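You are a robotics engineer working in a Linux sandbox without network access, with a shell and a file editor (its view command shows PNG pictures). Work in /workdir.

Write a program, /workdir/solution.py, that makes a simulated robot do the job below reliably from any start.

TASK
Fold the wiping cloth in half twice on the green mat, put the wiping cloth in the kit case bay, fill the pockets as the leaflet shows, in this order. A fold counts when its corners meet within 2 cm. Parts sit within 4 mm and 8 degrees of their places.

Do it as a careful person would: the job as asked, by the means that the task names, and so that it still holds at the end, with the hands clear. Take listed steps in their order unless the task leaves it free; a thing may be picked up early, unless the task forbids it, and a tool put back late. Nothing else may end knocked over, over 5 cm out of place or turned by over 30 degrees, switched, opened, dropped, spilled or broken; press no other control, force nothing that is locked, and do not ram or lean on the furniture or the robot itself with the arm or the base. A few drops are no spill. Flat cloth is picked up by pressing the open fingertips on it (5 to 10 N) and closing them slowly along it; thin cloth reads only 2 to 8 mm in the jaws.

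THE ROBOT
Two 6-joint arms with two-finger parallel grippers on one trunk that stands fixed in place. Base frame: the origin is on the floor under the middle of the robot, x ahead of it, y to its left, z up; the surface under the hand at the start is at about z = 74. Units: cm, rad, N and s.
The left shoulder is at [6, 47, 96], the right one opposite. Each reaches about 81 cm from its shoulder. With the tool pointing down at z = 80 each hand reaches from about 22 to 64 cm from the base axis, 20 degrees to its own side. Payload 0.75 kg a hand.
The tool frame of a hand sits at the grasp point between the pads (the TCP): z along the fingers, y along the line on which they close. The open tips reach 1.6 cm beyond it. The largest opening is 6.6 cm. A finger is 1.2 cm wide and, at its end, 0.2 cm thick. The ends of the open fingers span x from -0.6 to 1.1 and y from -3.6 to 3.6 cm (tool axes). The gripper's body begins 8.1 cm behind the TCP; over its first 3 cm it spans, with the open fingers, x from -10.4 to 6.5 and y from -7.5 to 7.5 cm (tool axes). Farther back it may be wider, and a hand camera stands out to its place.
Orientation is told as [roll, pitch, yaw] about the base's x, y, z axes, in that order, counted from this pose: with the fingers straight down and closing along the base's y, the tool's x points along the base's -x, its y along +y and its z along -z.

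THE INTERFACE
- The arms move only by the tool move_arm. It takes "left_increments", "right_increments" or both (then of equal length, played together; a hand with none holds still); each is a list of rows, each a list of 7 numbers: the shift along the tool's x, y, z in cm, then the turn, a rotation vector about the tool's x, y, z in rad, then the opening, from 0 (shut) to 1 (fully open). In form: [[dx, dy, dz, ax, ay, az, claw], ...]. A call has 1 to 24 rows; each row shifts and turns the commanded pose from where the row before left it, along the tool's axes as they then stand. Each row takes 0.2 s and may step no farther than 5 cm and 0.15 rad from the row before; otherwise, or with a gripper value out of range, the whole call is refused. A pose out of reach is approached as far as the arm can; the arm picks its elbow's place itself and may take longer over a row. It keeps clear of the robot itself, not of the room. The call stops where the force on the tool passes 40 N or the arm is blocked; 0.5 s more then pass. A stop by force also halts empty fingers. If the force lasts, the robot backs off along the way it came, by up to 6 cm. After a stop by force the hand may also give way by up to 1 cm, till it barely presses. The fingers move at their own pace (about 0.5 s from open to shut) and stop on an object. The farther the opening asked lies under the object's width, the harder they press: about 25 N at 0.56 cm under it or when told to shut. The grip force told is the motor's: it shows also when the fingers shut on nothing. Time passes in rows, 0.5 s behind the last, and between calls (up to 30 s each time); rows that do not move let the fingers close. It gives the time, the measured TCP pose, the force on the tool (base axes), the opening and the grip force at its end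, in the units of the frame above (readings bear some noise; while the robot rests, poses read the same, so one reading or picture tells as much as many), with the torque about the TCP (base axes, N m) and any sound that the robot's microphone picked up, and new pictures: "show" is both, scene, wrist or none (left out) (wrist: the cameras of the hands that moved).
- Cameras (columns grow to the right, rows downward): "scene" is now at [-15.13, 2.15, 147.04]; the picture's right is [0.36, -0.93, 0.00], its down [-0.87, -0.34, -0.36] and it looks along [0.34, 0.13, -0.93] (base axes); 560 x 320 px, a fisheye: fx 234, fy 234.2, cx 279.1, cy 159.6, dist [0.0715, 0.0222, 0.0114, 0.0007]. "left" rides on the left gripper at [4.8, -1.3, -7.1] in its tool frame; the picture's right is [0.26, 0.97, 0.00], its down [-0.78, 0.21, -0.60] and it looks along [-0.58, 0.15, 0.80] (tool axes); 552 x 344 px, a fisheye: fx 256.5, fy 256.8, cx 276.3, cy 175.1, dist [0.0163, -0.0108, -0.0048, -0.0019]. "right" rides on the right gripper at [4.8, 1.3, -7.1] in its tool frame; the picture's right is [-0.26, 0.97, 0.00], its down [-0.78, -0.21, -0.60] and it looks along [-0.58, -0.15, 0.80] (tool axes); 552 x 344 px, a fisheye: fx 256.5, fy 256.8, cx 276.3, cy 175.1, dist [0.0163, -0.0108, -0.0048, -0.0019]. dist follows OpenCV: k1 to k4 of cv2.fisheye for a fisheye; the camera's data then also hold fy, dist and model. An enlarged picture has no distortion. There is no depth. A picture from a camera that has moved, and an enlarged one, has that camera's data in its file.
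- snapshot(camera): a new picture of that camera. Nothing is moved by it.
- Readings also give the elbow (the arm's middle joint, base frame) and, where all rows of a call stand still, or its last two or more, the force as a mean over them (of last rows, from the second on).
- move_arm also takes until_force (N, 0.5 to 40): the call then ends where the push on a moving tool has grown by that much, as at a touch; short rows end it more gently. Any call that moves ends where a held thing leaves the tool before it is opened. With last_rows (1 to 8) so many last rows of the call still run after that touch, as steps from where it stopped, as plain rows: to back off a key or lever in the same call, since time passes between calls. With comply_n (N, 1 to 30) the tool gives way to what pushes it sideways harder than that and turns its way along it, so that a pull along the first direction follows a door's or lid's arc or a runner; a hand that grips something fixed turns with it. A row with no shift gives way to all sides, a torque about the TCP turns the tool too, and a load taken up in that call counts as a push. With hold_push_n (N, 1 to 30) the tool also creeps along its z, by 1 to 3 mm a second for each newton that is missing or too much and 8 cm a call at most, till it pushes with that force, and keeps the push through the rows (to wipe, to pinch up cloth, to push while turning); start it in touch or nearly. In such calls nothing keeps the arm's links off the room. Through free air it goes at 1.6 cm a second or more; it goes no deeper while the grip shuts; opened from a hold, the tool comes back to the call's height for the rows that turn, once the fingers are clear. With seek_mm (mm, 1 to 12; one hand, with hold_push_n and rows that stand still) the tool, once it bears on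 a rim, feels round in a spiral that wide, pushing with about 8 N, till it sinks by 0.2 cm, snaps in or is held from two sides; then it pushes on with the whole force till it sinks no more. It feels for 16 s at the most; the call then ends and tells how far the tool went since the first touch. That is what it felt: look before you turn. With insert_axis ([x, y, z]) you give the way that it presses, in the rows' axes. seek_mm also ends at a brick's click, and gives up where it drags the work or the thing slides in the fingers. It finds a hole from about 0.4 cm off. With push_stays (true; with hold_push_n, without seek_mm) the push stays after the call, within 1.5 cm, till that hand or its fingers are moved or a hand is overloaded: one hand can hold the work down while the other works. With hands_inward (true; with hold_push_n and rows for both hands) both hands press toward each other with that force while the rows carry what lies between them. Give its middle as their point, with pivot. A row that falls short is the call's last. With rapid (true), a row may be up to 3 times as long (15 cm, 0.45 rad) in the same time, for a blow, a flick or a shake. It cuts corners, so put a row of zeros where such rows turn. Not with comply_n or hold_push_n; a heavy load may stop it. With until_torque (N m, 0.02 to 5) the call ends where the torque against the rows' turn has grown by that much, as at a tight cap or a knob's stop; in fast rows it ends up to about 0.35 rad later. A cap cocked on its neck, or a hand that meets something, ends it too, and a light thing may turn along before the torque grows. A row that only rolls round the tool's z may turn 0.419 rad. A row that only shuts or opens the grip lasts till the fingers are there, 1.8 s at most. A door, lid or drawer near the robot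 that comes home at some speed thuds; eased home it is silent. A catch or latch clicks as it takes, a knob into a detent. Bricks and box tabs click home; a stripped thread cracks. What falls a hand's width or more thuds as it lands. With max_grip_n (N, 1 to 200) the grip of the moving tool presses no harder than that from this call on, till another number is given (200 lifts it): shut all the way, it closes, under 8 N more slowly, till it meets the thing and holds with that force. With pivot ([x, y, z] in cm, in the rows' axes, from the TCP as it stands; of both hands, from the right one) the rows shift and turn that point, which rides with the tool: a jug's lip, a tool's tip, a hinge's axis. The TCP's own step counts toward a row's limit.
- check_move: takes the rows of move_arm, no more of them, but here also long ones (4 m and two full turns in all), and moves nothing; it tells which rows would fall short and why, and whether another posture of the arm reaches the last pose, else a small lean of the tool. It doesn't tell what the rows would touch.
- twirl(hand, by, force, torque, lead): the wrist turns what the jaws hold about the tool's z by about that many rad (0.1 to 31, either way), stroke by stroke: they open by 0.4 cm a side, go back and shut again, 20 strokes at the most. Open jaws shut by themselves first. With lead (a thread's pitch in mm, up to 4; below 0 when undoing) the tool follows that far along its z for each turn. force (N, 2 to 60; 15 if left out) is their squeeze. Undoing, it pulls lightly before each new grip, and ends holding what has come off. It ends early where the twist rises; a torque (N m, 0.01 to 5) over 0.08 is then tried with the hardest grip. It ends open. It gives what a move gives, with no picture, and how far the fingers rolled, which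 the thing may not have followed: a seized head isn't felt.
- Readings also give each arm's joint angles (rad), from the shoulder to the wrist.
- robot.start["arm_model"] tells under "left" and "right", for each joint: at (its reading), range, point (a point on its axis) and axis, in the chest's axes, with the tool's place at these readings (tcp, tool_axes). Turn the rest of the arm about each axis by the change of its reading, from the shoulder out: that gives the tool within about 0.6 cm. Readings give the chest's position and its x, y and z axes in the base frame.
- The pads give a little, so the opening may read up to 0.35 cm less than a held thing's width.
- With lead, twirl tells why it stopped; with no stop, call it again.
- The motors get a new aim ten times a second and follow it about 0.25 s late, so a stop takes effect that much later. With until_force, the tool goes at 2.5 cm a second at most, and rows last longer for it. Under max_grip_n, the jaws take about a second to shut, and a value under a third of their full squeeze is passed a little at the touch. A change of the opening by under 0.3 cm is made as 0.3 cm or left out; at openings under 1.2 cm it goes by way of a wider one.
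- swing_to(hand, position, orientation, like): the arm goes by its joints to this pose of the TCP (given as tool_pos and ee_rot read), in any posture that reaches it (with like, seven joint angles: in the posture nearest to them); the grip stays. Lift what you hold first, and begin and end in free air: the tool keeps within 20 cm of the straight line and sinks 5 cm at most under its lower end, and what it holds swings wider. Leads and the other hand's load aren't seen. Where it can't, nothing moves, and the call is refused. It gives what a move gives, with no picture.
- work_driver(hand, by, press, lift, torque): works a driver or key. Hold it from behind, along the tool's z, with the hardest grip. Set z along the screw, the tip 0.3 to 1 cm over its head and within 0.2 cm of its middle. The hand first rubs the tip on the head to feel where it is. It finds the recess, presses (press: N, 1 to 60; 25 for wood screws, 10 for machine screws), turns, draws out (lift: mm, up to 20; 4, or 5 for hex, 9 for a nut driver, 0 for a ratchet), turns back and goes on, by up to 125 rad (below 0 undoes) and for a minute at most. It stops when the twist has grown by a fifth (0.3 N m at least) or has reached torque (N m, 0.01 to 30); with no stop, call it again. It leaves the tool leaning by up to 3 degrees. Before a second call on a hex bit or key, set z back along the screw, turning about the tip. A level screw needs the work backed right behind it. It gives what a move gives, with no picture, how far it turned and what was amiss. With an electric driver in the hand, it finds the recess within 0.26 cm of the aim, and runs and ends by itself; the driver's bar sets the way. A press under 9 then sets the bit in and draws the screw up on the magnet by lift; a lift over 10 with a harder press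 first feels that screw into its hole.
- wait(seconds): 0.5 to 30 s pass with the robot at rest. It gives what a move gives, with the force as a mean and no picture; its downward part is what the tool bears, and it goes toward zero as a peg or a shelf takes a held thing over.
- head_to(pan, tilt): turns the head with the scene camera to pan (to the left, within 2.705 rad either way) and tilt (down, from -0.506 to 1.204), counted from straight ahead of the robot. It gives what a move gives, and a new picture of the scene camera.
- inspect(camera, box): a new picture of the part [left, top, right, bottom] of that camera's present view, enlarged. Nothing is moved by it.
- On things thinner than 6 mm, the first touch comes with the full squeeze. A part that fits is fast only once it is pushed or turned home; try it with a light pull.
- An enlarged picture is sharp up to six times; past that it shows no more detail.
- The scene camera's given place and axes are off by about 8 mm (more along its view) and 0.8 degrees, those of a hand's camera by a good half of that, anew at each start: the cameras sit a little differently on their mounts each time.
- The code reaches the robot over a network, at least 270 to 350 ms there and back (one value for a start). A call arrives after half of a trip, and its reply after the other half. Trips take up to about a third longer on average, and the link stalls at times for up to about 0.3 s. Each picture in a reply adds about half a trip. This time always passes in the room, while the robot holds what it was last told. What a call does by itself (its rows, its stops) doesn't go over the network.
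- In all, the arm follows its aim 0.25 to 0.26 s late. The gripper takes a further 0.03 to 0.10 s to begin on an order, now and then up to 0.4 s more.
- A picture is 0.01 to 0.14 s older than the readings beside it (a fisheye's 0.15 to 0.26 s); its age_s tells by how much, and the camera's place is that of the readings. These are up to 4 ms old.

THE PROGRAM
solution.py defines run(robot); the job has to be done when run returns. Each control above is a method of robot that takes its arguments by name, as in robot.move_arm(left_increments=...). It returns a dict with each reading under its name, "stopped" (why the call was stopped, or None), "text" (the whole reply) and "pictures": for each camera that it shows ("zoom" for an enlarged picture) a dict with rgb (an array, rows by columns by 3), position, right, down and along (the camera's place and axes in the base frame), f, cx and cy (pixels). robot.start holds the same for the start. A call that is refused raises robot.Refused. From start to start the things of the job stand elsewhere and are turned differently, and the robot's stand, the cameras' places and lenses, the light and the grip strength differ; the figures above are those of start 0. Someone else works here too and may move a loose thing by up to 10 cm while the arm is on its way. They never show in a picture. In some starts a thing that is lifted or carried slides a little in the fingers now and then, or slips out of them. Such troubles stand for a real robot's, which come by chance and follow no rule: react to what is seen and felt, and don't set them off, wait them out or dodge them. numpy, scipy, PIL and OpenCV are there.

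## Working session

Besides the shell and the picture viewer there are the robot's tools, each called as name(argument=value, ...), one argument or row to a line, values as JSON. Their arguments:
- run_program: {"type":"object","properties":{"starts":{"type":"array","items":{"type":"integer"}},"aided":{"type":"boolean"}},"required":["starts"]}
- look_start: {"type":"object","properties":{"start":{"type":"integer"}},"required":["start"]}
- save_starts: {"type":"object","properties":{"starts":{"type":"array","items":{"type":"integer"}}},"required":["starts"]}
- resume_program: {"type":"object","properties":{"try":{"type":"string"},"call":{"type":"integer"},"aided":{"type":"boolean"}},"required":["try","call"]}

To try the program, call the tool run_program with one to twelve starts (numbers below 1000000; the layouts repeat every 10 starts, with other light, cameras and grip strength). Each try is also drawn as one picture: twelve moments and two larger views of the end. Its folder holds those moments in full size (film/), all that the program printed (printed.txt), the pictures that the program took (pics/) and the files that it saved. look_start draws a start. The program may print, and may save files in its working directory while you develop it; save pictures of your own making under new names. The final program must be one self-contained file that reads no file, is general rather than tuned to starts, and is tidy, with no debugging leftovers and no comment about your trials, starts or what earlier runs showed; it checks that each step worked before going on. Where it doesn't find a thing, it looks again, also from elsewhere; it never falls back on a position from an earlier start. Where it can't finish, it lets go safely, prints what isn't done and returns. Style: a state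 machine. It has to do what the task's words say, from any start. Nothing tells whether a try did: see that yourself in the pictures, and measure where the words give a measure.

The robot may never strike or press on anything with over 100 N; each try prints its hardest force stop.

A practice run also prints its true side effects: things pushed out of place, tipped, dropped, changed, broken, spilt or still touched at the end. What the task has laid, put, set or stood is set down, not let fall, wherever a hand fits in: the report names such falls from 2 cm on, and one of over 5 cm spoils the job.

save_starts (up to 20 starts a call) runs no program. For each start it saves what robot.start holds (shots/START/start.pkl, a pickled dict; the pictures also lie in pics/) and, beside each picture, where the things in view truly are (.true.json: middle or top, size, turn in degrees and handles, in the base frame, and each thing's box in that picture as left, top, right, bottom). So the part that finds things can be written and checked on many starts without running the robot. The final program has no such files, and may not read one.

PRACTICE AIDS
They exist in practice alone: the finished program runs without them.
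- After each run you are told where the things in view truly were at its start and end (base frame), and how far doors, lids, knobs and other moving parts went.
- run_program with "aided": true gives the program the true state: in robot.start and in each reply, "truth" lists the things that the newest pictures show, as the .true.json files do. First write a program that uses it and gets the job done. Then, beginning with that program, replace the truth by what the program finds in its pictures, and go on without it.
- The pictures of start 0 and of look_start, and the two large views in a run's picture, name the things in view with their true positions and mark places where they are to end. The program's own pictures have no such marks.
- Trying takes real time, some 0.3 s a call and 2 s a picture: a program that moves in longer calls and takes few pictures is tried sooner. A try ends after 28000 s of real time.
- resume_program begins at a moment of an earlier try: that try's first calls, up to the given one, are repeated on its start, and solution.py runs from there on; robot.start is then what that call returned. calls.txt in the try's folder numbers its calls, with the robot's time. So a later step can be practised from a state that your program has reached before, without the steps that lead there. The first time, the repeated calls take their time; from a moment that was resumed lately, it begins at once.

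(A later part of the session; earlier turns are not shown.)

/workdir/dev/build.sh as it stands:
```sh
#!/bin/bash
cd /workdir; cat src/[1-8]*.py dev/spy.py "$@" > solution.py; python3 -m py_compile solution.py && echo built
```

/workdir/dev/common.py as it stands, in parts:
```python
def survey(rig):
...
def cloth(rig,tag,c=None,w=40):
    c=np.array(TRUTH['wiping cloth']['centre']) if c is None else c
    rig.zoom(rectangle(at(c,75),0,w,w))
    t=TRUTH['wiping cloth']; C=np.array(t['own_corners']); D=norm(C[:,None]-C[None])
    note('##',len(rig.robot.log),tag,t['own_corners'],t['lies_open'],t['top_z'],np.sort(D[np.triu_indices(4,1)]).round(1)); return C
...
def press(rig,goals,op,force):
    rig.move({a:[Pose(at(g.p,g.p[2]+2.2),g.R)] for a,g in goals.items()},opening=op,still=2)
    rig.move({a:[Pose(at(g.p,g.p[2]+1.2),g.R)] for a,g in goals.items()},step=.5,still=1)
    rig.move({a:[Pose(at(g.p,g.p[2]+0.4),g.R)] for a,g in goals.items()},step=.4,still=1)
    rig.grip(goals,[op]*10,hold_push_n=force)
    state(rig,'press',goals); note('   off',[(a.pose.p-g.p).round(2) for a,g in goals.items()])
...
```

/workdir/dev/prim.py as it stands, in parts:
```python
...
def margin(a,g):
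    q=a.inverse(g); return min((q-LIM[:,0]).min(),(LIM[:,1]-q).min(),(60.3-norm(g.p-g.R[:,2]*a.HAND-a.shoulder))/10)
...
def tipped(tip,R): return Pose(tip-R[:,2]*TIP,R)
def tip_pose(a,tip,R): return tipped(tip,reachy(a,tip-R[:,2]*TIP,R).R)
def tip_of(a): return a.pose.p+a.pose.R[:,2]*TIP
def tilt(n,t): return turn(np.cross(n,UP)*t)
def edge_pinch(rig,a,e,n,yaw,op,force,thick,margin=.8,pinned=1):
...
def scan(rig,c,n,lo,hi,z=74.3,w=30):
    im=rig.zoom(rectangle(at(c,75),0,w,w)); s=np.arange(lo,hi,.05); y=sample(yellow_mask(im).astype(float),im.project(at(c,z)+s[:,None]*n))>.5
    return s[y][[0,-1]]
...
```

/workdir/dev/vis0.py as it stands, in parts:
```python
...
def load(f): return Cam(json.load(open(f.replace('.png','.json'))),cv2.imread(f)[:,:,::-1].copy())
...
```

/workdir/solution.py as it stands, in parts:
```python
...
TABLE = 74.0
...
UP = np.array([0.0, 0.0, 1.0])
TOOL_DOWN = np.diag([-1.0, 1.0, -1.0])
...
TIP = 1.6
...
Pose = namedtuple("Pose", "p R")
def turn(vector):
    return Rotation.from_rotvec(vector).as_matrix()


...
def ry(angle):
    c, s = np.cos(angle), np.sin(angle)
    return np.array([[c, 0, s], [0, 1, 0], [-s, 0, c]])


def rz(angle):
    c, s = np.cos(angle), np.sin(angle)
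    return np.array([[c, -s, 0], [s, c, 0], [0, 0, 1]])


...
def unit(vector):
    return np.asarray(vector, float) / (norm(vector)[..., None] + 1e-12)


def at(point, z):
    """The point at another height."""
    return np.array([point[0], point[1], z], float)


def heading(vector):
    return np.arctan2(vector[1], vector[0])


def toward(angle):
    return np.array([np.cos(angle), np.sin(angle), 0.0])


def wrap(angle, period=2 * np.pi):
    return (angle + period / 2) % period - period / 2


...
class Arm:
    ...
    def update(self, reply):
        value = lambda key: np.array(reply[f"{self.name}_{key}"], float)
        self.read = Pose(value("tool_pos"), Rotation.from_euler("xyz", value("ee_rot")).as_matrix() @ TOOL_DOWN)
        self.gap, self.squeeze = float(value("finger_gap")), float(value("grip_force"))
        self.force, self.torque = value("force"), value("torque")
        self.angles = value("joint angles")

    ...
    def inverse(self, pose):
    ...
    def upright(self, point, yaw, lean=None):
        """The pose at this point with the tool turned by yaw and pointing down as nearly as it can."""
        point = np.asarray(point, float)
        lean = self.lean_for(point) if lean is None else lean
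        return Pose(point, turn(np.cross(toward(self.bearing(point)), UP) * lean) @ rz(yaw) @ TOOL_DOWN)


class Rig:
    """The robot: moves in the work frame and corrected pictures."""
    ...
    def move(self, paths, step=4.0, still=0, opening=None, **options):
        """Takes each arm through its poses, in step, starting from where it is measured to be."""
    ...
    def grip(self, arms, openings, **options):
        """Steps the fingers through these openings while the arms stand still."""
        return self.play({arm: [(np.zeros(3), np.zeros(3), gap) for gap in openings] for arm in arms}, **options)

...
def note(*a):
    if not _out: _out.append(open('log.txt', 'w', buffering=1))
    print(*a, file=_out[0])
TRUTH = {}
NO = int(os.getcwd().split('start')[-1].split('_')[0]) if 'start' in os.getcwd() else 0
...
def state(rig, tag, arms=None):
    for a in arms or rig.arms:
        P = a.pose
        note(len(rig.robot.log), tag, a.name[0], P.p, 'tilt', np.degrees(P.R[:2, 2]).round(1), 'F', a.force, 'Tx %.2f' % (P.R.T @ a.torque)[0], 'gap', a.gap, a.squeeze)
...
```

View /workdir/view/m.png

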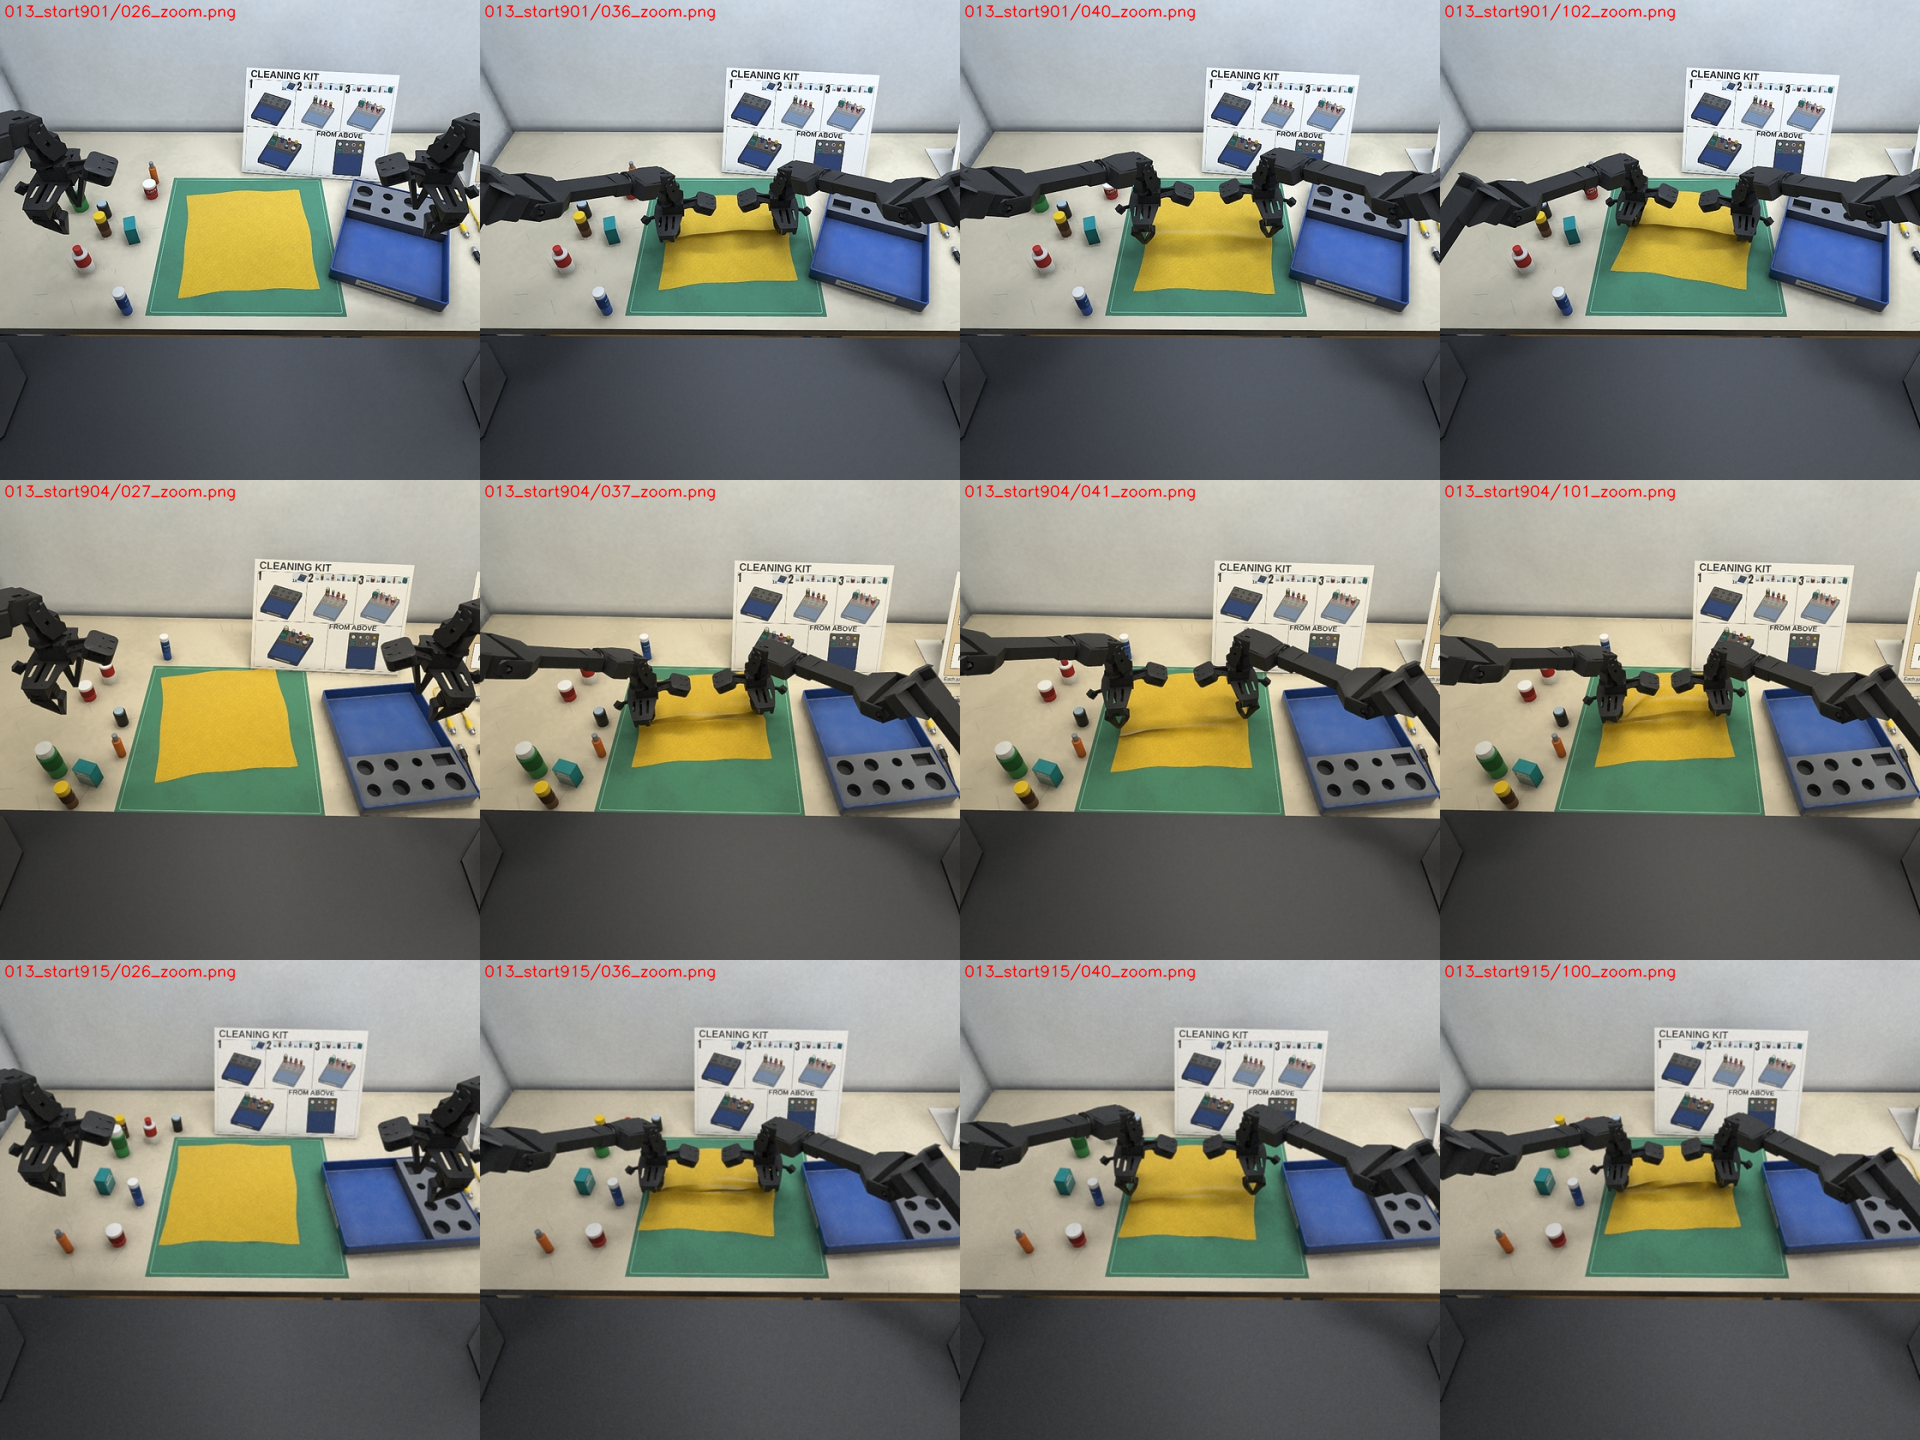

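```bash
cd /workdir && ls runs | awk -F_ '{a[$1]=a[$1]" "substr($2,6)} END{for(k in a) print k,a[k]}' | sort; for d in runs/00[6-9]_*[45]; do echo $d; grep -E "VAR|shut|## .*(lift|hang|fold|laid)" $d/log.txt | sed -E 's/\[\[.*\]\] //; s/tilt.*gap/gap/' | cut -c1-110 | head -7; done
```

```text
002  1
003  0 1 5
004  0 1 5
005  1 11 21 31 41 51
006  1 13 26 38 44 52
007  100 111 122 133 144 155 203 206 211 217 228 239
008  300 306 311 317 322 328 333 344 355
009  400 401 402 404 405 407 408 409
010  601 612 627 723 730 734 805 816
011  101 113 124 135 146 157 162 178
012  262 278 301 313 324 420 435 457
013  501 513 522 537 546 559 560 578 901 904 905 915
runs/006_start44
## fold1 0.51 78.9 [ 4.4 26.1 26.8 27.7 28.5 28.8]
## fold2 0.51 78.9 [ 4.4 26.1 26.8 27.7 28.5 28.8]
runs/007_start144
29 shut l [45.02 19.7  75.73] gap 0.18 24.6
29 shut r [49.14 -8.06 76.06] gap 0.24 24.3
41 shut l [33.72 19.03 75.83] gap 0.48 3.5
41 shut r [36.85 -9.1  75.99] gap 0.52 2.5
52 shut l [52.78 19.7  75.67] gap 0.32 2.9
52 shut r [54.86 -8.63 76.13] gap 0.0 19.0
63 shut l [39.94 16.5  75.78] gap 0.5 3.1
runs/007_start155
29 shut l [50.96 18.1  75.97] gap 0.3 4.1
29 shut r [51.02 -9.76 76.  ] gap 0.27 6.4
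41 shut l [37.25 18.46 76.  ] gap 0.68 9.7
41 shut r [ 37.5  -10.17  75.93] gap 0.23 30.8
53 shut l [54.81 17.33 75.94] gap 0.34 4.0
53 shut r [ 55.63 -11.13  76.06] gap 0.0 24.0
64 shut l [44.04 14.51 75.98] gap 0.27 6.9
runs/008_start344
VAR 3.3 10 0
29 shut l [45.04 19.07 75.74] gap 0.93 22.8
29 shut r [49.5  -7.19 75.98] gap 0.52 3.9
## 33 hang 0.15 94.9 [ 4.3  5.9 28.1 30.  32.  34.3]
## 36 laid 0.56 77.4 [ 3.9  4.5 28.1 30.2 32.2 34.4]
## 40 fold1 0.58 76.9 [ 3.7  4.  29.3 31.3 32.2 34.4]
VAR2 6.6
runs/008_start355
VAR 4.2 10 0.008
29 shut l [50.9  17.23 75.86] gap 0.13 29.0
29 shut r [51.18 -9.32 76.01] gap 0.21 29.0
## 33 hang 0.15 94.6 [ 3.   6.3 29.1 32.1 32.3 35.3]
## 36 laid 0.52 77.3 [ 3.4  5.4 29.1 32.3 32.4 35.5]
## 40 fold1 0.56 76.8 [ 3.3  5.5 29.1 32.3 32.4 35.5]
VAR2 4.5
runs/009_start404
runs/009_start405
```

```bash
cd /workdir && cat > dev/e11.py <<'EOF'
def edge_pinch2(rig,E,n,op,force,thick,margin=.8):
    "E: arm -> (edge point, R)"
    G={a:tipped(at(e+n*(op/2-margin),TABLE+thick/2+.5*abs(R[2,0])),tilt(n,thick/op+.01)@R) for a,(e,R) in E.items()}
    rig.move({a:[Pose(at(g.p,84),g.R)] for a,g in G.items()},opening=op)
    press(rig,G,op,force)
    k=int((op-1.3)/.45); gaps=list(np.linspace(op,1.3,k+1))+[0,0,0]
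    rows={a:[(n*(g0-g1)/2,np.zeros(3),g1) for g0,g1 in zip(gaps,gaps[1:])] for a in G}
    if not rig.play(rows,hold_push_n=force): rig.grip(G,[0]*4,hold_push_n=force)
    state(rig,'shut',G); D={a:(tip_of(a)-E[a][0])@n for a in G}; note('   depth',np.array(list(D.values()))); return D
def lay_fold(rig,K,n,Rs,edge,n2,thick,tag,targets,op=4.8,lead=.3,hrel=1.3):
    "K: arm -> corner; edge: where the middle of the free edge is to lie; n2: from there to the crease"
    L,R=rig.arms; u=unit(K[L]-K[R]); inset=1.9
    D=edge_pinch2(rig,{a:(K[a]-u*a.side*inset,Rs[a]) for a in K},n,op,7,thick)
    T={a:tip_of(a) for a in K}; m=(T[L]+T[R])/2; dy=wrap(heading(n2)-heading(n)); Dm=np.mean(list(D.values())); H=32.3-Dm
    def pose(p,h,t=1,f=0,Q=None):
        Q=rz(dy*t) if Q is None else Q
        return {a:tip_pose(a,at(p+Q@(T[a]-m)*.985,TABLE+thick+h),Q@tilt(n,f)@Rs[a]) for a in K}
    def path(*ps): return {a:[p[a] for p in ps] for a in K}
    rig.move(path(pose(m,4,0)),step=1.5,still=1); state(rig,'LIFT')
    if min(a.gap for a in K)<.08: return False
    m2=m+n*10; s=edge-n2*2.5
    rig.move(path(pose(m+n*6,16,0),pose(m2,H+4,0)),step=2.5)
    rig.move(path(*[pose(m2+(s-m2)*t,H+4,t) for t in np.linspace(0,1,5)]),step=2,still=5); state(rig,'hang'); cloth(rig,'hang'+tag,edge+n2*8,50)
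    rig.move(path(pose(s,H+1),pose(s+n2*3,H-1.5),pose(s+n2*10,H-7.5),pose(edge+n2*19,H-16.5)),step=1.5,still=2)
    C=cloth(rig,'half'+tag,edge+n2*8,44); tg=targets(C); u2=unit((tg[L]-tg[R])*[1,1,0]); n3=np.cross(u2,UP); Q=rz(heading(n3)-heading(n))
    e=(tg[L]+tg[R])/2; end=e+n3*Dm+Q@u*((m-(K[L]+K[R])/2)@u); c=e+n3*16.15
    rig.move(path(pose(c-n3*2,10.5,Q=Q),pose(c-n3*7,7.5,f=lead*.5,Q=Q),pose(end+n3*1.5,3.5,f=lead,Q=Q)),step=1.5,still=1)
    rig.move(path(pose(end+n3*.5,hrel+.9,f=lead,Q=Q)),step=.7,still=1)
    rig.move(path(pose(end,hrel,f=lead,Q=Q)),step=.5,still=1); state(rig,'laid'); note('   err',[(Q.T@(tip_of(a)-g.p-g.R[:,2]*TIP)).round(2) for a,g in pose(end,hrel,f=lead,Q=Q).items()])
    C1=cloth(rig,'laid'+tag,edge+n2*8,44)
    rig.play({a:[(-n3*g/2,np.zeros(3),o) for g,o in ((1.4,1.4),(1,2.4),(1,3.4),(0,3.4))] for a in K})
    rig.move(path(pose(end-n3*3.5,hrel+1.2,f=lead,Q=Q),pose(end-n3*3.5,10,f=0,Q=Q)),step=1.2)
    rig.move({a:[a.upright(at(a.pose.p+[2,8*a.side,0],95),-1.2),a.upright([36,33*a.side,98],-.8)] for a in K})
    C=cloth(rig,'fold'+tag,edge+n2*8,44 if tag=='1' else 28)
    note('MISS'+tag,((C-e)@np.c_[n3,u2]).round(1).tolist()); return C
def main(robot):
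    rig=Rig(robot); mat=survey(rig); L,R=rig.arms; v=NO//10%10; alpha=.8
    op,lead=[(4.8,.3),(4.3,0),(4.3,.3),(4.8,0)][v%4]; note('VAR',op,lead)
    rig.move({a:[a.upright([34,33*a.side,98],-1.57*a.side)] for a in rig.arms})
    C=cloth(rig,'start'); K={L:C[0],R:C[1]}; n=np.cross(unit(C[0]-C[1]),UP)
    Rs={a:rz(heading(n)-1.571*a.side)@TOOL_DOWN for a in K}
    d=toward(-alpha); c=at([max(41,mat[0]-4.3),min(mat[1]+1,6)],0)
    C=lay_fold(rig,K,n,Rs,c-d*8,d,.15,'1',lambda C:{L:C[3],R:C[2]},op,lead)
    if C is False: return
    e=(C[1]+C[2])/2; n=unit((C[0]+C[3])/2-e); d=np.cross(n,UP)
    e=e+n*min((C[1]-e)@n,(C[2]-e)@n)
    lo,hi=scan(rig,e+n*4,d,-4,22,w=44); l2,h2=scan(rig,e+d*(hi-2),n,-4,4,w=44); note('edges',lo,hi,l2)
    K={L:e+d*max((C[1]-e)@d,(C[2]-e)@d),R:e+d*hi+n*l2}
    Rs={L:rz(heading(d))@ry(.55)@TOOL_DOWN,R:rz(heading(d))@ry(-.15)@TOOL_DOWN}
    Rs={L:tilt(d,.55)@rz(heading(d))@TOOL_DOWN,R:tilt(-d,.15)@rz(heading(d))@TOOL_DOWN}
    def tg(C):
        p=(C[0]+C[3])/2; l,h=scan(rig,p+np.array([3,0,0]),toward(-1.571),-4,22,w=44); l2,h2=scan(rig,p+toward(-1.571)*(h-2),toward(0),-5,4,w=44)
        return {L:p,R:p+[l2,-h,0]}
    C=lay_fold(rig,K,n,Rs,np.array([max(27,mat[0]-19),max(0,mat[1]-8),0]),toward(0),.3,'2',tg,op+.3,lead,1.5)
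    if C is False: return
    bay=TRUTH['kit case bay']; B=np.array(bay['top']); k=B-TRUTH['kit case']['centre']; ax=unit(np.cross(UP,k*[1,1,0]))
    t=NO//100%2; note('VAR3',t); p=C.mean(0); c=p+[8,-8,0]
    out=[toward(2.356),toward(-1.571)][t]
    if t==0: e=p+out*max((C-p)@out)-out*.3; full=22.6
    else: lo,hi=scan(rig,c,out,-12,12,z=74.6); e=c+out*hi; full=16
    yaw=wrap(heading(out)+1.571-.8,np.pi)+.8
    D=edge_pinch(rig,R,e,-out,yaw,5.5,8,.6 if t==0 else .9,margin=.8); H=full-D
    cand=[ax,-ax] if t else [rz(q)@ax for q in (.785,-.785,2.356,-2.356)]
    to=min(cand,key=lambda x:abs(wrap(yaw+wrap(heading(x)-heading(out))-.4))); dy=wrap(heading(to)-heading(out)); m=tip_of(R)
    def pose(p,h,t=1,lean=0): return tip_pose(R,at(p,74.8+h),rz(dy*t)@tilt(out,-lean)@rz(yaw)@TOOL_DOWN)
    end=B+to*(full/2+1-D); s=end-to*(H+2)
    rig.move({R:[pose(m,3,0,.3),pose(m-out*3,H*.7,0,.2),pose(m-out*5,H+8,0)]},step=1.5,still=2); state(rig,'LIFT',[R]); cloth(rig,'hang3',c,40)
    rig.move({R:[pose(m-out*5+(s-m+out*5)*t,H+8,t) for t in np.linspace(0,1,5)]},step=2.5,still=3)
    rig.move({R:[pose(s,H+1),pose(end-to*(H-2),H-2.5,1,.1),pose(end-to*H/2,H/2,1,.3),pose(end-to*2,2.7,1,.4),pose(end,1.3,1,.4)]},step=1.2,still=1); state(rig,'laid',[R]); cloth(rig,'laid3',B,36)
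    rig.play({R:[(to*g/2,np.zeros(3),o) for g,o in ((1.4,1.4),(1,2.4),(0,2.4))]})
    rig.move({R:[pose(end+to*2,3,1,.4),pose(end+to*3,10,1,.4)]},step=1.2)
    rig.move({R:[R.upright([25,-55,102],0)]}); cloth(rig,'bay',B,36)
EOF
dev/build.sh dev/common.py dev/prim.py dev/e11.py
cat > dev/dry.py <<'EOF'
"kinematic dry run of solution.py with a fake robot and a fake cloth"
import pickle,sys,os,numpy as np
os.makedirs('/tmp/dry',exist_ok=True); os.chdir('/tmp/dry')
G={}; exec(open('/workdir/solution.py').read(),G); globals().update(G)
def dry(no,hook):
    st=pickle.load(open('/workdir/shots/%d/start.pkl'%(no%10),'rb'))
    class F: start=st; log=[]
    rig=Rig(F()); bad=[]
    def play(rows,**o):
        for a,rs in rows.items():
            p,R=a.read
            for s,w,g in rs:
                p,R=p+s,turn(w)@R; m=margin(a,Pose(p,R))
                if m<.02: bad.append((a.name,len(F.log),p.round(0).tolist(),a.inverse(Pose(p,R)).round(1).tolist()))
            a.read=Pose(p,R); a.aim=R; a.opening=g; a.gap=max(g,.2)
        F.log.append(1); return True
    rig.play=play; return rig,bad
EOF
cat > /tmp/k.py <<'EOF'
exec(open('/workdir/dev/dry.py').read())
import json,glob
for no in (0,1,3,5,9):
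    T={t['name']:t for t in (lambda j:j if isinstance(j,list) else j['things'])(json.load(open(glob.glob('/workdir/shots/%d/pics/*scene*.true.json'%no)[0])))}
    rig,bad=dry(no,None); G['TRUTH'].update(T); G['Rig']=lambda r:rig; G['note']=lambda *a:None
    mat=np.array(T['green mat']['top']); G['survey']=lambda r:mat
    d=toward(-.8); u=np.cross(UP,d); c=at([max(41,mat[0]-4.3),min(mat[1]+1,6)],74.1); e=np.array([max(27,mat[0]-19),max(0,mat[1]-8)+8,74.1])
    f1=np.array([c-d*8+u*16,c-d*8-u*16,c-d*8-u*16,c-d*8+u*16])
    G['cloth']=lambda rig,tag,*a:np.array(T['wiping cloth']['own_corners']) if tag=='start' else f1 if tag[-1]=='1' else np.array([e]*4)
    G['scan']=lambda rig,c,n,lo,hi,**k:(0,16) if hi==22 else (0,4) if hi==4 else (-8,8)
    for G['NO'] in (0,100):
        G['main'](None); seen=set()
        for b in bad:
            if b[:2] not in seen: print(no,G['NO'],b); seen.add(b[:2])
        bad.clear()
EOF
python3 /tmp/k.py
```

```text
built
3 0 ('left', 30, [30.0, 7.0, 77.0], [-1.0, 0.5, 2.1, -2.4, 0.1, 3.0])
3 0 ('right', 30, [29.0, -6.0, 77.0], [1.1, 0.6, 1.8, -0.4, 0.5, 3.0])
3 0 ('right', 31, [28.0, -6.0, 78.0], [1.2, 0.5, 1.8, -0.4, 0.5, 3.1])
3 100 ('left', 75, [30.0, 7.0, 77.0], [-1.0, 0.5, 2.1, -2.4, 0.1, 3.0])
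3 100 ('right', 75, [29.0, -6.0, 77.0], [1.1, 0.6, 1.8, -0.4, 0.5, 3.0])
3 100 ('right', 76, [28.0, -6.0, 78.0], [1.2, 0.5, 1.8, -0.4, 0.5, 3.1])
```

```bash
cd /workdir; ls; ls dev src; cat dev/e11.py; cat dev/prim.py; cat dev/common.py
```

```text
__pycache__
dev
pics
runs
shots
solution.py
src
start0
view
dev:
a1.py
a2.py
a3.py
a4.py
an6.py
build.sh
cal.pkl
common.py
dry.py
e1.py
e10.py
e11.py
e2.py
e3.py
e4.py
e5.py
e6.py
e7.py
e8.py
e9.py
kin.py
mont.py
off.py
overview.py
prim.py
spy.py
sum.sh
t_cal.py
vis0.py
xlib.py

src:
10_geom.py
20_arm.py
30_mat.py
def edge_pinch2(rig,E,n,op,force,thick,margin=.8):
    "E: arm -> (edge point, R)"
    G={a:tipped(at(e+n*(op/2-margin),TABLE+thick/2+.5*abs(R[2,0])),tilt(n,thick/op+.01)@R) for a,(e,R) in E.items()}
    rig.move({a:[Pose(at(g.p,84),g.R)] for a,g in G.items()},opening=op)
    press(rig,G,op,force)
    k=int((op-1.3)/.45); gaps=list(np.linspace(op,1.3,k+1))+[0,0,0]
    rows={a:[(n*(g0-g1)/2,np.zeros(3),g1) for g0,g1 in zip(gaps,gaps[1:])] for a in G}
    if not rig.play(rows,hold_push_n=force): rig.grip(G,[0]*4,hold_push_n=force)
    state(rig,'shut',G); D={a:(tip_of(a)-E[a][0])@n for a in G}; note('   depth',np.array(list(D.values()))); return D
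def lay_fold(rig,K,n,Rs,edge,n2,thick,tag,targets,op=4.8,lead=.3,hrel=1.3):
    "K: arm -> corner; edge: where the middle of the free edge is to lie; n2: from there to the crease"
    L,R=rig.arms; u=unit(K[L]-K[R]); inset=1.9
    D=edge_pinch2(rig,{a:(K[a]-u*a.side*inset,Rs[a]) for a in K},n,op,7,thick)
    T={a:tip_of(a) for a in K}; m=(T[L]+T[R])/2; dy=wrap(heading(n2)-heading(n)); Dm=np.mean(list(D.values())); H=32.3-Dm
    def pose(p,h,t=1,f=0,Q=None):
        Q=rz(dy*t) if Q is None else Q
        return {a:tip_pose(a,at(p+Q@(T[a]-m)*.985,TABLE+thick+h),Q@tilt(n,f)@Rs[a]) for a in K}
    def path(*ps): return {a:[p[a] for p in ps] for a in K}
    rig.move(path(pose(m,4,0)),step=1.5,still=1); state(rig,'LIFT')
    if min(a.gap for a in K)<.08: return False
    m2=m+n*10; s=edge-n2*2.5
    rig.move(path(pose(m+n*6,16,0),pose(m2,H+4,0)),step=2.5)
    rig.move(path(*[pose(m2+(s-m2)*t,H+4,t) for t in np.linspace(0,1,5)]),step=2,still=5); state(rig,'hang'); cloth(rig,'hang'+tag,edge+n2*8,50)
    rig.move(path(pose(s,H+1),pose(s+n2*3,H-1.5),pose(s+n2*10,H-7.5),pose(edge+n2*19,H-16.5)),step=1.5,still=2)
    C=cloth(rig,'half'+tag,edge+n2*8,44); tg=targets(C); u2=unit((tg[L]-tg[R])*[1,1,0]); n3=np.cross(u2,UP); Q=rz(heading(n3)-heading(n))
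    e=(tg[L]+tg[R])/2; end=e+n3*Dm+Q@u*((m-(K[L]+K[R])/2)@u); c=e+n3*16.15
    rig.move(path(pose(c-n3*2,10.5,Q=Q),pose(c-n3*7,7.5,f=lead*.5,Q=Q),pose(end+n3*1.5,3.5,f=lead,Q=Q)),step=1.5,still=1)
    rig.move(path(pose(end+n3*.5,hrel+.9,f=lead,Q=Q)),step=.7,still=1)
    rig.move(path(pose(end,hrel,f=lead,Q=Q)),step=.5,still=1); state(rig,'laid'); note('   err',[(Q.T@(tip_of(a)-g.p-g.R[:,2]*TIP)).round(2) for a,g in pose(end,hrel,f=lead,Q=Q).items()])
    C1=cloth(rig,'laid'+tag,edge+n2*8,44)
    rig.play({a:[(-n3*g/2,np.zeros(3),o) for g,o in ((1.4,1.4),(1,2.4),(1,3.4),(0,3.4))] for a in K})
    rig.move(path(pose(end-n3*3.5,hrel+1.2,f=lead,Q=Q),pose(end-n3*3.5,10,f=0,Q=Q)),step=1.2)
    rig.move({a:[a.upright(at(a.pose.p+[2,8*a.side,0],95),-1.2),a.upright([36,33*a.side,98],-.8)] for a in K})
    C=cloth(rig,'fold'+tag,edge+n2*8,44 if tag=='1' else 28)
    note('MISS'+tag,((C-e)@np.c_[n3,u2]).round(1).tolist()); return C
def main(robot):
    rig=Rig(robot); mat=survey(rig); L,R=rig.arms; v=NO//10%10; alpha=.8
    op,lead=[(4.8,.3),(4.3,0),(4.3,.3),(4.8,0)][v%4]; note('VAR',op,lead)
    rig.move({a:[a.upright([34,33*a.side,98],-1.57*a.side)] for a in rig.arms})
    C=cloth(rig,'start'); K={L:C[0],R:C[1]}; n=np.cross(unit(C[0]-C[1]),UP)
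    Rs={a:rz(heading(n)-1.571*a.side)@TOOL_DOWN for a in K}
    d=toward(-alpha); c=at([max(41,mat[0]-4.3),min(mat[1]+1,6)],0)
    C=lay_fold(rig,K,n,Rs,c-d*8,d,.15,'1',lambda C:{L:C[3],R:C[2]},op,lead)
    if C is False: return
    e=(C[1]+C[2])/2; n=unit((C[0]+C[3])/2-e); d=np.cross(n,UP)
    e=e+n*min((C[1]-e)@n,(C[2]-e)@n)
    lo,hi=scan(rig,e+n*4,d,-4,22,w=44); l2,h2=scan(rig,e+d*(hi-2),n,-4,4,w=44); note('edges',lo,hi,l2)
    K={L:e+d*max((C[1]-e)@d,(C[2]-e)@d),R:e+d*hi+n*l2}
    Rs={L:rz(heading(d))@ry(.55)@TOOL_DOWN,R:rz(heading(d))@ry(-.15)@TOOL_DOWN}
    Rs={L:tilt(d,.55)@rz(heading(d))@TOOL_DOWN,R:tilt(-d,.15)@rz(heading(d))@TOOL_DOWN}
    def tg(C):
        p=(C[0]+C[3])/2; l,h=scan(rig,p+np.array([3,0,0]),toward(-1.571),-4,22,w=44); l2,h2=scan(rig,p+toward(-1.571)*(h-2),toward(0),-5,4,w=44)
        return {L:p,R:p+[l2,-h,0]}
    C=lay_fold(rig,K,n,Rs,np.array([max(27,mat[0]-19),max(0,mat[1]-8),0]),toward(0),.3,'2',tg,op+.3,lead,1.5)
    if C is False: return
    bay=TRUTH['kit case bay']; B=np.array(bay['top']); k=B-TRUTH['kit case']['centre']; ax=unit(np.cross(UP,k*[1,1,0]))
    t=NO//100%2; note('VAR3',t); p=C.mean(0); c=p+[8,-8,0]
    out=[toward(2.356),toward(-1.571)][t]
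    if t==0: e=p+out*max((C-p)@out)-out*.3; full=22.6
    else: lo,hi=scan(rig,c,out,-12,12,z=74.6); e=c+out*hi; full=16
    yaw=wrap(heading(out)+1.571-.8,np.pi)+.8
    D=edge_pinch(rig,R,e,-out,yaw,5.5,8,.6 if t==0 else .9,margin=.8); H=full-D
    cand=[ax,-ax] if t else [rz(q)@ax for q in (.785,-.785,2.356,-2.356)]
    to=min(cand,key=lambda x:abs(wrap(yaw+wrap(heading(x)-heading(out))-.4))); dy=wrap(heading(to)-heading(out)); m=tip_of(R)
    def pose(p,h,t=1,lean=0): return tip_pose(R,at(p,74.8+h),rz(dy*t)@tilt(out,-lean)@rz(yaw)@TOOL_DOWN)
    end=B+to*(full/2+1-D); s=end-to*(H+2)
    rig.move({R:[pose(m,3,0,.3),pose(m-out*3,H*.7,0,.2),pose(m-out*5,H+8,0)]},step=1.5,still=2); state(rig,'LIFT',[R]); cloth(rig,'hang3',c,40)
    rig.move({R:[pose(m-out*5+(s-m+out*5)*t,H+8,t) for t in np.linspace(0,1,5)]},step=2.5,still=3)
    rig.move({R:[pose(s,H+1),pose(end-to*(H-2),H-2.5,1,.1),pose(end-to*H/2,H/2,1,.3),pose(end-to*2,2.7,1,.4),pose(end,1.3,1,.4)]},step=1.2,still=1); state(rig,'laid',[R]); cloth(rig,'laid3',B,36)
    rig.play({R:[(to*g/2,np.zeros(3),o) for g,o in ((1.4,1.4),(1,2.4),(0,2.4))]})
    rig.move({R:[pose(end+to*2,3,1,.4),pose(end+to*3,10,1,.4)]},step=1.2)
    rig.move({R:[R.upright([25,-55,102],0)]}); cloth(rig,'bay',B,36)
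LIM=np.array([[-3.05,3.05],[-1.8,1.22],[.04,3.1],[-3.05,3.05],[-1.83,2.19],[-3.05,3.05]])
def margin(a,g):
    q=a.inverse(g); return min((q-LIM[:,0]).min(),(LIM[:,1]-q).min(),(60.3-norm(g.p-g.R[:,2]*a.HAND-a.shoulder))/10)
def reachy(a,p,R,axis=None):
    "adds the least lean that brings p in reach, mostly about the tool's closing line"
    p=np.asarray(p,float); b=toward(a.bearing(p)); y=unit(R[:,1]*[1,1,0]); d=unit(b-.7*y*(b@y))
    for lean in np.arange(0,1.1,.02):
        Q=turn(np.cross(d,UP)*lean)@R
        if norm(p-Q[:,2]*a.HAND-a.shoulder)<58.8: break
    return Pose(p,Q)
def tipped(tip,R): return Pose(tip-R[:,2]*TIP,R)
def tip_pose(a,tip,R): return tipped(tip,reachy(a,tip-R[:,2]*TIP,R).R)
def tip_of(a): return a.pose.p+a.pose.R[:,2]*TIP
def tilt(n,t): return turn(np.cross(n,UP)*t)
def edge_pinch(rig,a,e,n,yaw,op,force,thick,margin=.8,pinned=1):
    mid=at(e+n*(op/2-margin),TABLE+thick/2); R=flat(a,mid+UP*TIP+n*op/2*0,yaw).R
    R2=flat(a,mid+UP*TIP+n*op/2,yaw).R
    if R2[2,2]>R[2,2]: R=R2
    G={a:tipped(mid,tilt(n,thick/op+.01)@R)}; g=G[a]
    rig.move({a:[Pose(at(g.p,83),g.R)]},opening=op)
    press(rig,G,op,force)
    k=int((op-1.3)/.45); gaps=list(np.linspace(op,1.3,k+1))+[0,0,0]
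    rows={a:[(n*(g0-g1)/2*pinned,np.zeros(3),g1) for g0,g1 in zip(gaps,gaps[1:])]}
    if not rig.play(rows,hold_push_n=force): rig.grip([a],[0]*4,hold_push_n=force)
    state(rig,'shut',G); D=(tip_of(a)-e)@n; note('   depth %.2f'%D); return D
def scan(rig,c,n,lo,hi,z=74.3,w=30):
    im=rig.zoom(rectangle(at(c,75),0,w,w)); s=np.arange(lo,hi,.05); y=sample(yellow_mask(im).astype(float),im.project(at(c,z)+s[:,None]*n))>.5
    return s[y][[0,-1]]
def fold1(rig,mat,alpha,op=4.3,force=6):
    L,R=rig.arms
    C=cloth(rig,'start'); C[:,2]=75.8
    near={a:C[np.argmax(a.side*C[:,1]-C[:,0])] for a in rig.arms}; far={a:C[np.argmax(a.side*C[:,1]+C[:,0])] for a in rig.arms}
    M={a:(near[a]+far[a])/2 for a in rig.arms}; u=unit(M[L]-M[R]); d=np.cross(u,UP); yaw={a:heading(d)-1.571*a.side for a in rig.arms}
    P={a:flat(a,M[a]-u*a.side*2.0-d*.15,yaw[a],.008) for a in M}
    rig.move({a:[Pose(at(g.p,84),g.R)] for a,g in P.items()},opening=op)
    pinch(rig,P,op,force,.6)
    m=np.mean([g.p for g in P.values()],0); off={a:(P[a].p-m)*[1,1,0]*.99 for a in P}; yaw_to=-alpha-heading(d)
    def pose(p,h,t=1): return {a:reachy(a,at(p+rz(yaw_to*t)@off[a],75.8+h),rz(yaw_to*t+yaw[a])@TOOL_DOWN) for a in P}
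    def path(*ps): return {a:[p[a] for p in ps] for a in P}
    H=16.2-op/2; d=toward(-alpha); end=at([max(40.5,mat[0]-4.3),min(mat[1]+2,6)],0)+d*8
    rig.move(path(pose(m,5,0)),step=1.5,still=1); state(rig,'LIFT',P)
    if min(a.gap for a in P)<.1: return False
    cloth(rig,'lifted1')
    s=end-d*(H+5)
    rig.move(path(pose(m,H+4,0)),step=2)
    rig.move(path(*[pose(m+(s-m)*t,H+4,t) for t in np.linspace(0,1,5)]),step=2,still=3); state(rig,'hang',P)
    cloth(rig,'hang1',end-d*(H/2),50)
    rig.move(path(pose(end-d*(H+3.5),H+.8),pose(end-d*(H-2),H-2.5),pose(end-d*(H/2),H/2),pose(end-d*2,2.5),pose(end,1.0)),step=1.2,still=1); state(rig,'laid',P)
    rig.grip(P,[1.5,1.5])
    rig.move(path(pose(end+d*2.5,1.2),pose(end+d*3,9)),step=1.5)
    rig.move({a:[a.upright([36,33*a.side,98],-.8)] for a in rig.arms})
    return True
def survey(rig):
    rig.move({a:[a.upright([30,45*a.side,106],0)] for a in rig.arms})
    rig.aim_head(0,0.8)
    sc=rig.zoom(rectangle(np.array([46,4,74.]),0,56,62)); mat=find_mat(sc); V=[]
    for dx,dy,z,yaw,lean in ((-14,16,100,0,None),(-16,16,89,0,None),(-6,16,92,.7,.55),(0,17,92,2.6,None),(0,26,97,2.0,None),(-14,17,89,1.5,None)):
        rig.move({a:[a.upright(at(mat,z)+[dx,dy*a.side,0],-yaw*a.side,lean)] for a in rig.arms},still=3)
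        V+=[(a,rig.snapshot(a)) for a in rig.arms]
    mat,ag=calibrate_arms(rig,mat,V); ag2=calibrate_scene(rig,mat,sc)
    note('mat',mat*[1,1,57.3],ag,ag2,'rise',rig.left.rise,'dq',*[np.degrees(a.error[6:]) for a in rig.arms])
    pickle.dump((mat,rig.scene_error,[(a.error,a.rise) for a in rig.arms]),open('cal.pkl','wb'))
    return mat
def cloth(rig,tag,c=None,w=40):
    c=np.array(TRUTH['wiping cloth']['centre']) if c is None else c
    rig.zoom(rectangle(at(c,75),0,w,w))
    t=TRUTH['wiping cloth']; C=np.array(t['own_corners']); D=norm(C[:,None]-C[None])
    note('##',len(rig.robot.log),tag,t['own_corners'],t['lies_open'],t['top_z'],np.sort(D[np.triu_indices(4,1)]).round(1)); return C
def flat(a,p,yaw,bias=0.):
    "tool pose with a level closing line; leans about that line only, as far as the reach needs"
    p=np.asarray(p,float); side=np.sign(toward(yaw)@(p-a.shoulder))
    for lean in np.arange(0,.8,.02):
        R=rz(yaw)@ry(-lean*side)@TOOL_DOWN
        if norm(p-R[:,2]*a.HAND-a.shoulder)<58.8: break
    return Pose(p,turn(np.cross(UP,toward(a.bearing(p)))*bias)@R)
def press(rig,goals,op,force):
    rig.move({a:[Pose(at(g.p,g.p[2]+2.2),g.R)] for a,g in goals.items()},opening=op,still=2)
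    rig.move({a:[Pose(at(g.p,g.p[2]+1.2),g.R)] for a,g in goals.items()},step=.5,still=1)
    rig.move({a:[Pose(at(g.p,g.p[2]+0.4),g.R)] for a,g in goals.items()},step=.4,still=1)
    rig.grip(goals,[op]*10,hold_push_n=force)
    state(rig,'press',goals); note('   off',[(a.pose.p-g.p).round(2) for a,g in goals.items()])
def pinch(rig,goals,op=6.6,force=7,step=.45):
    press(rig,goals,op,force)
    n=int((op-1.3)/step)
    if not rig.grip(goals,list(np.linspace(op,1.3,n+1)[1:])+[0,0,0],hold_push_n=force): rig.grip(goals,[0]*4,hold_push_n=force)
    state(rig,'shut',goals)
def rise(rig,arms,dz,**k): rig.move({a:[Pose(a.pose.p+UP*dz,a.pose.R)] for a in arms},**k)
```

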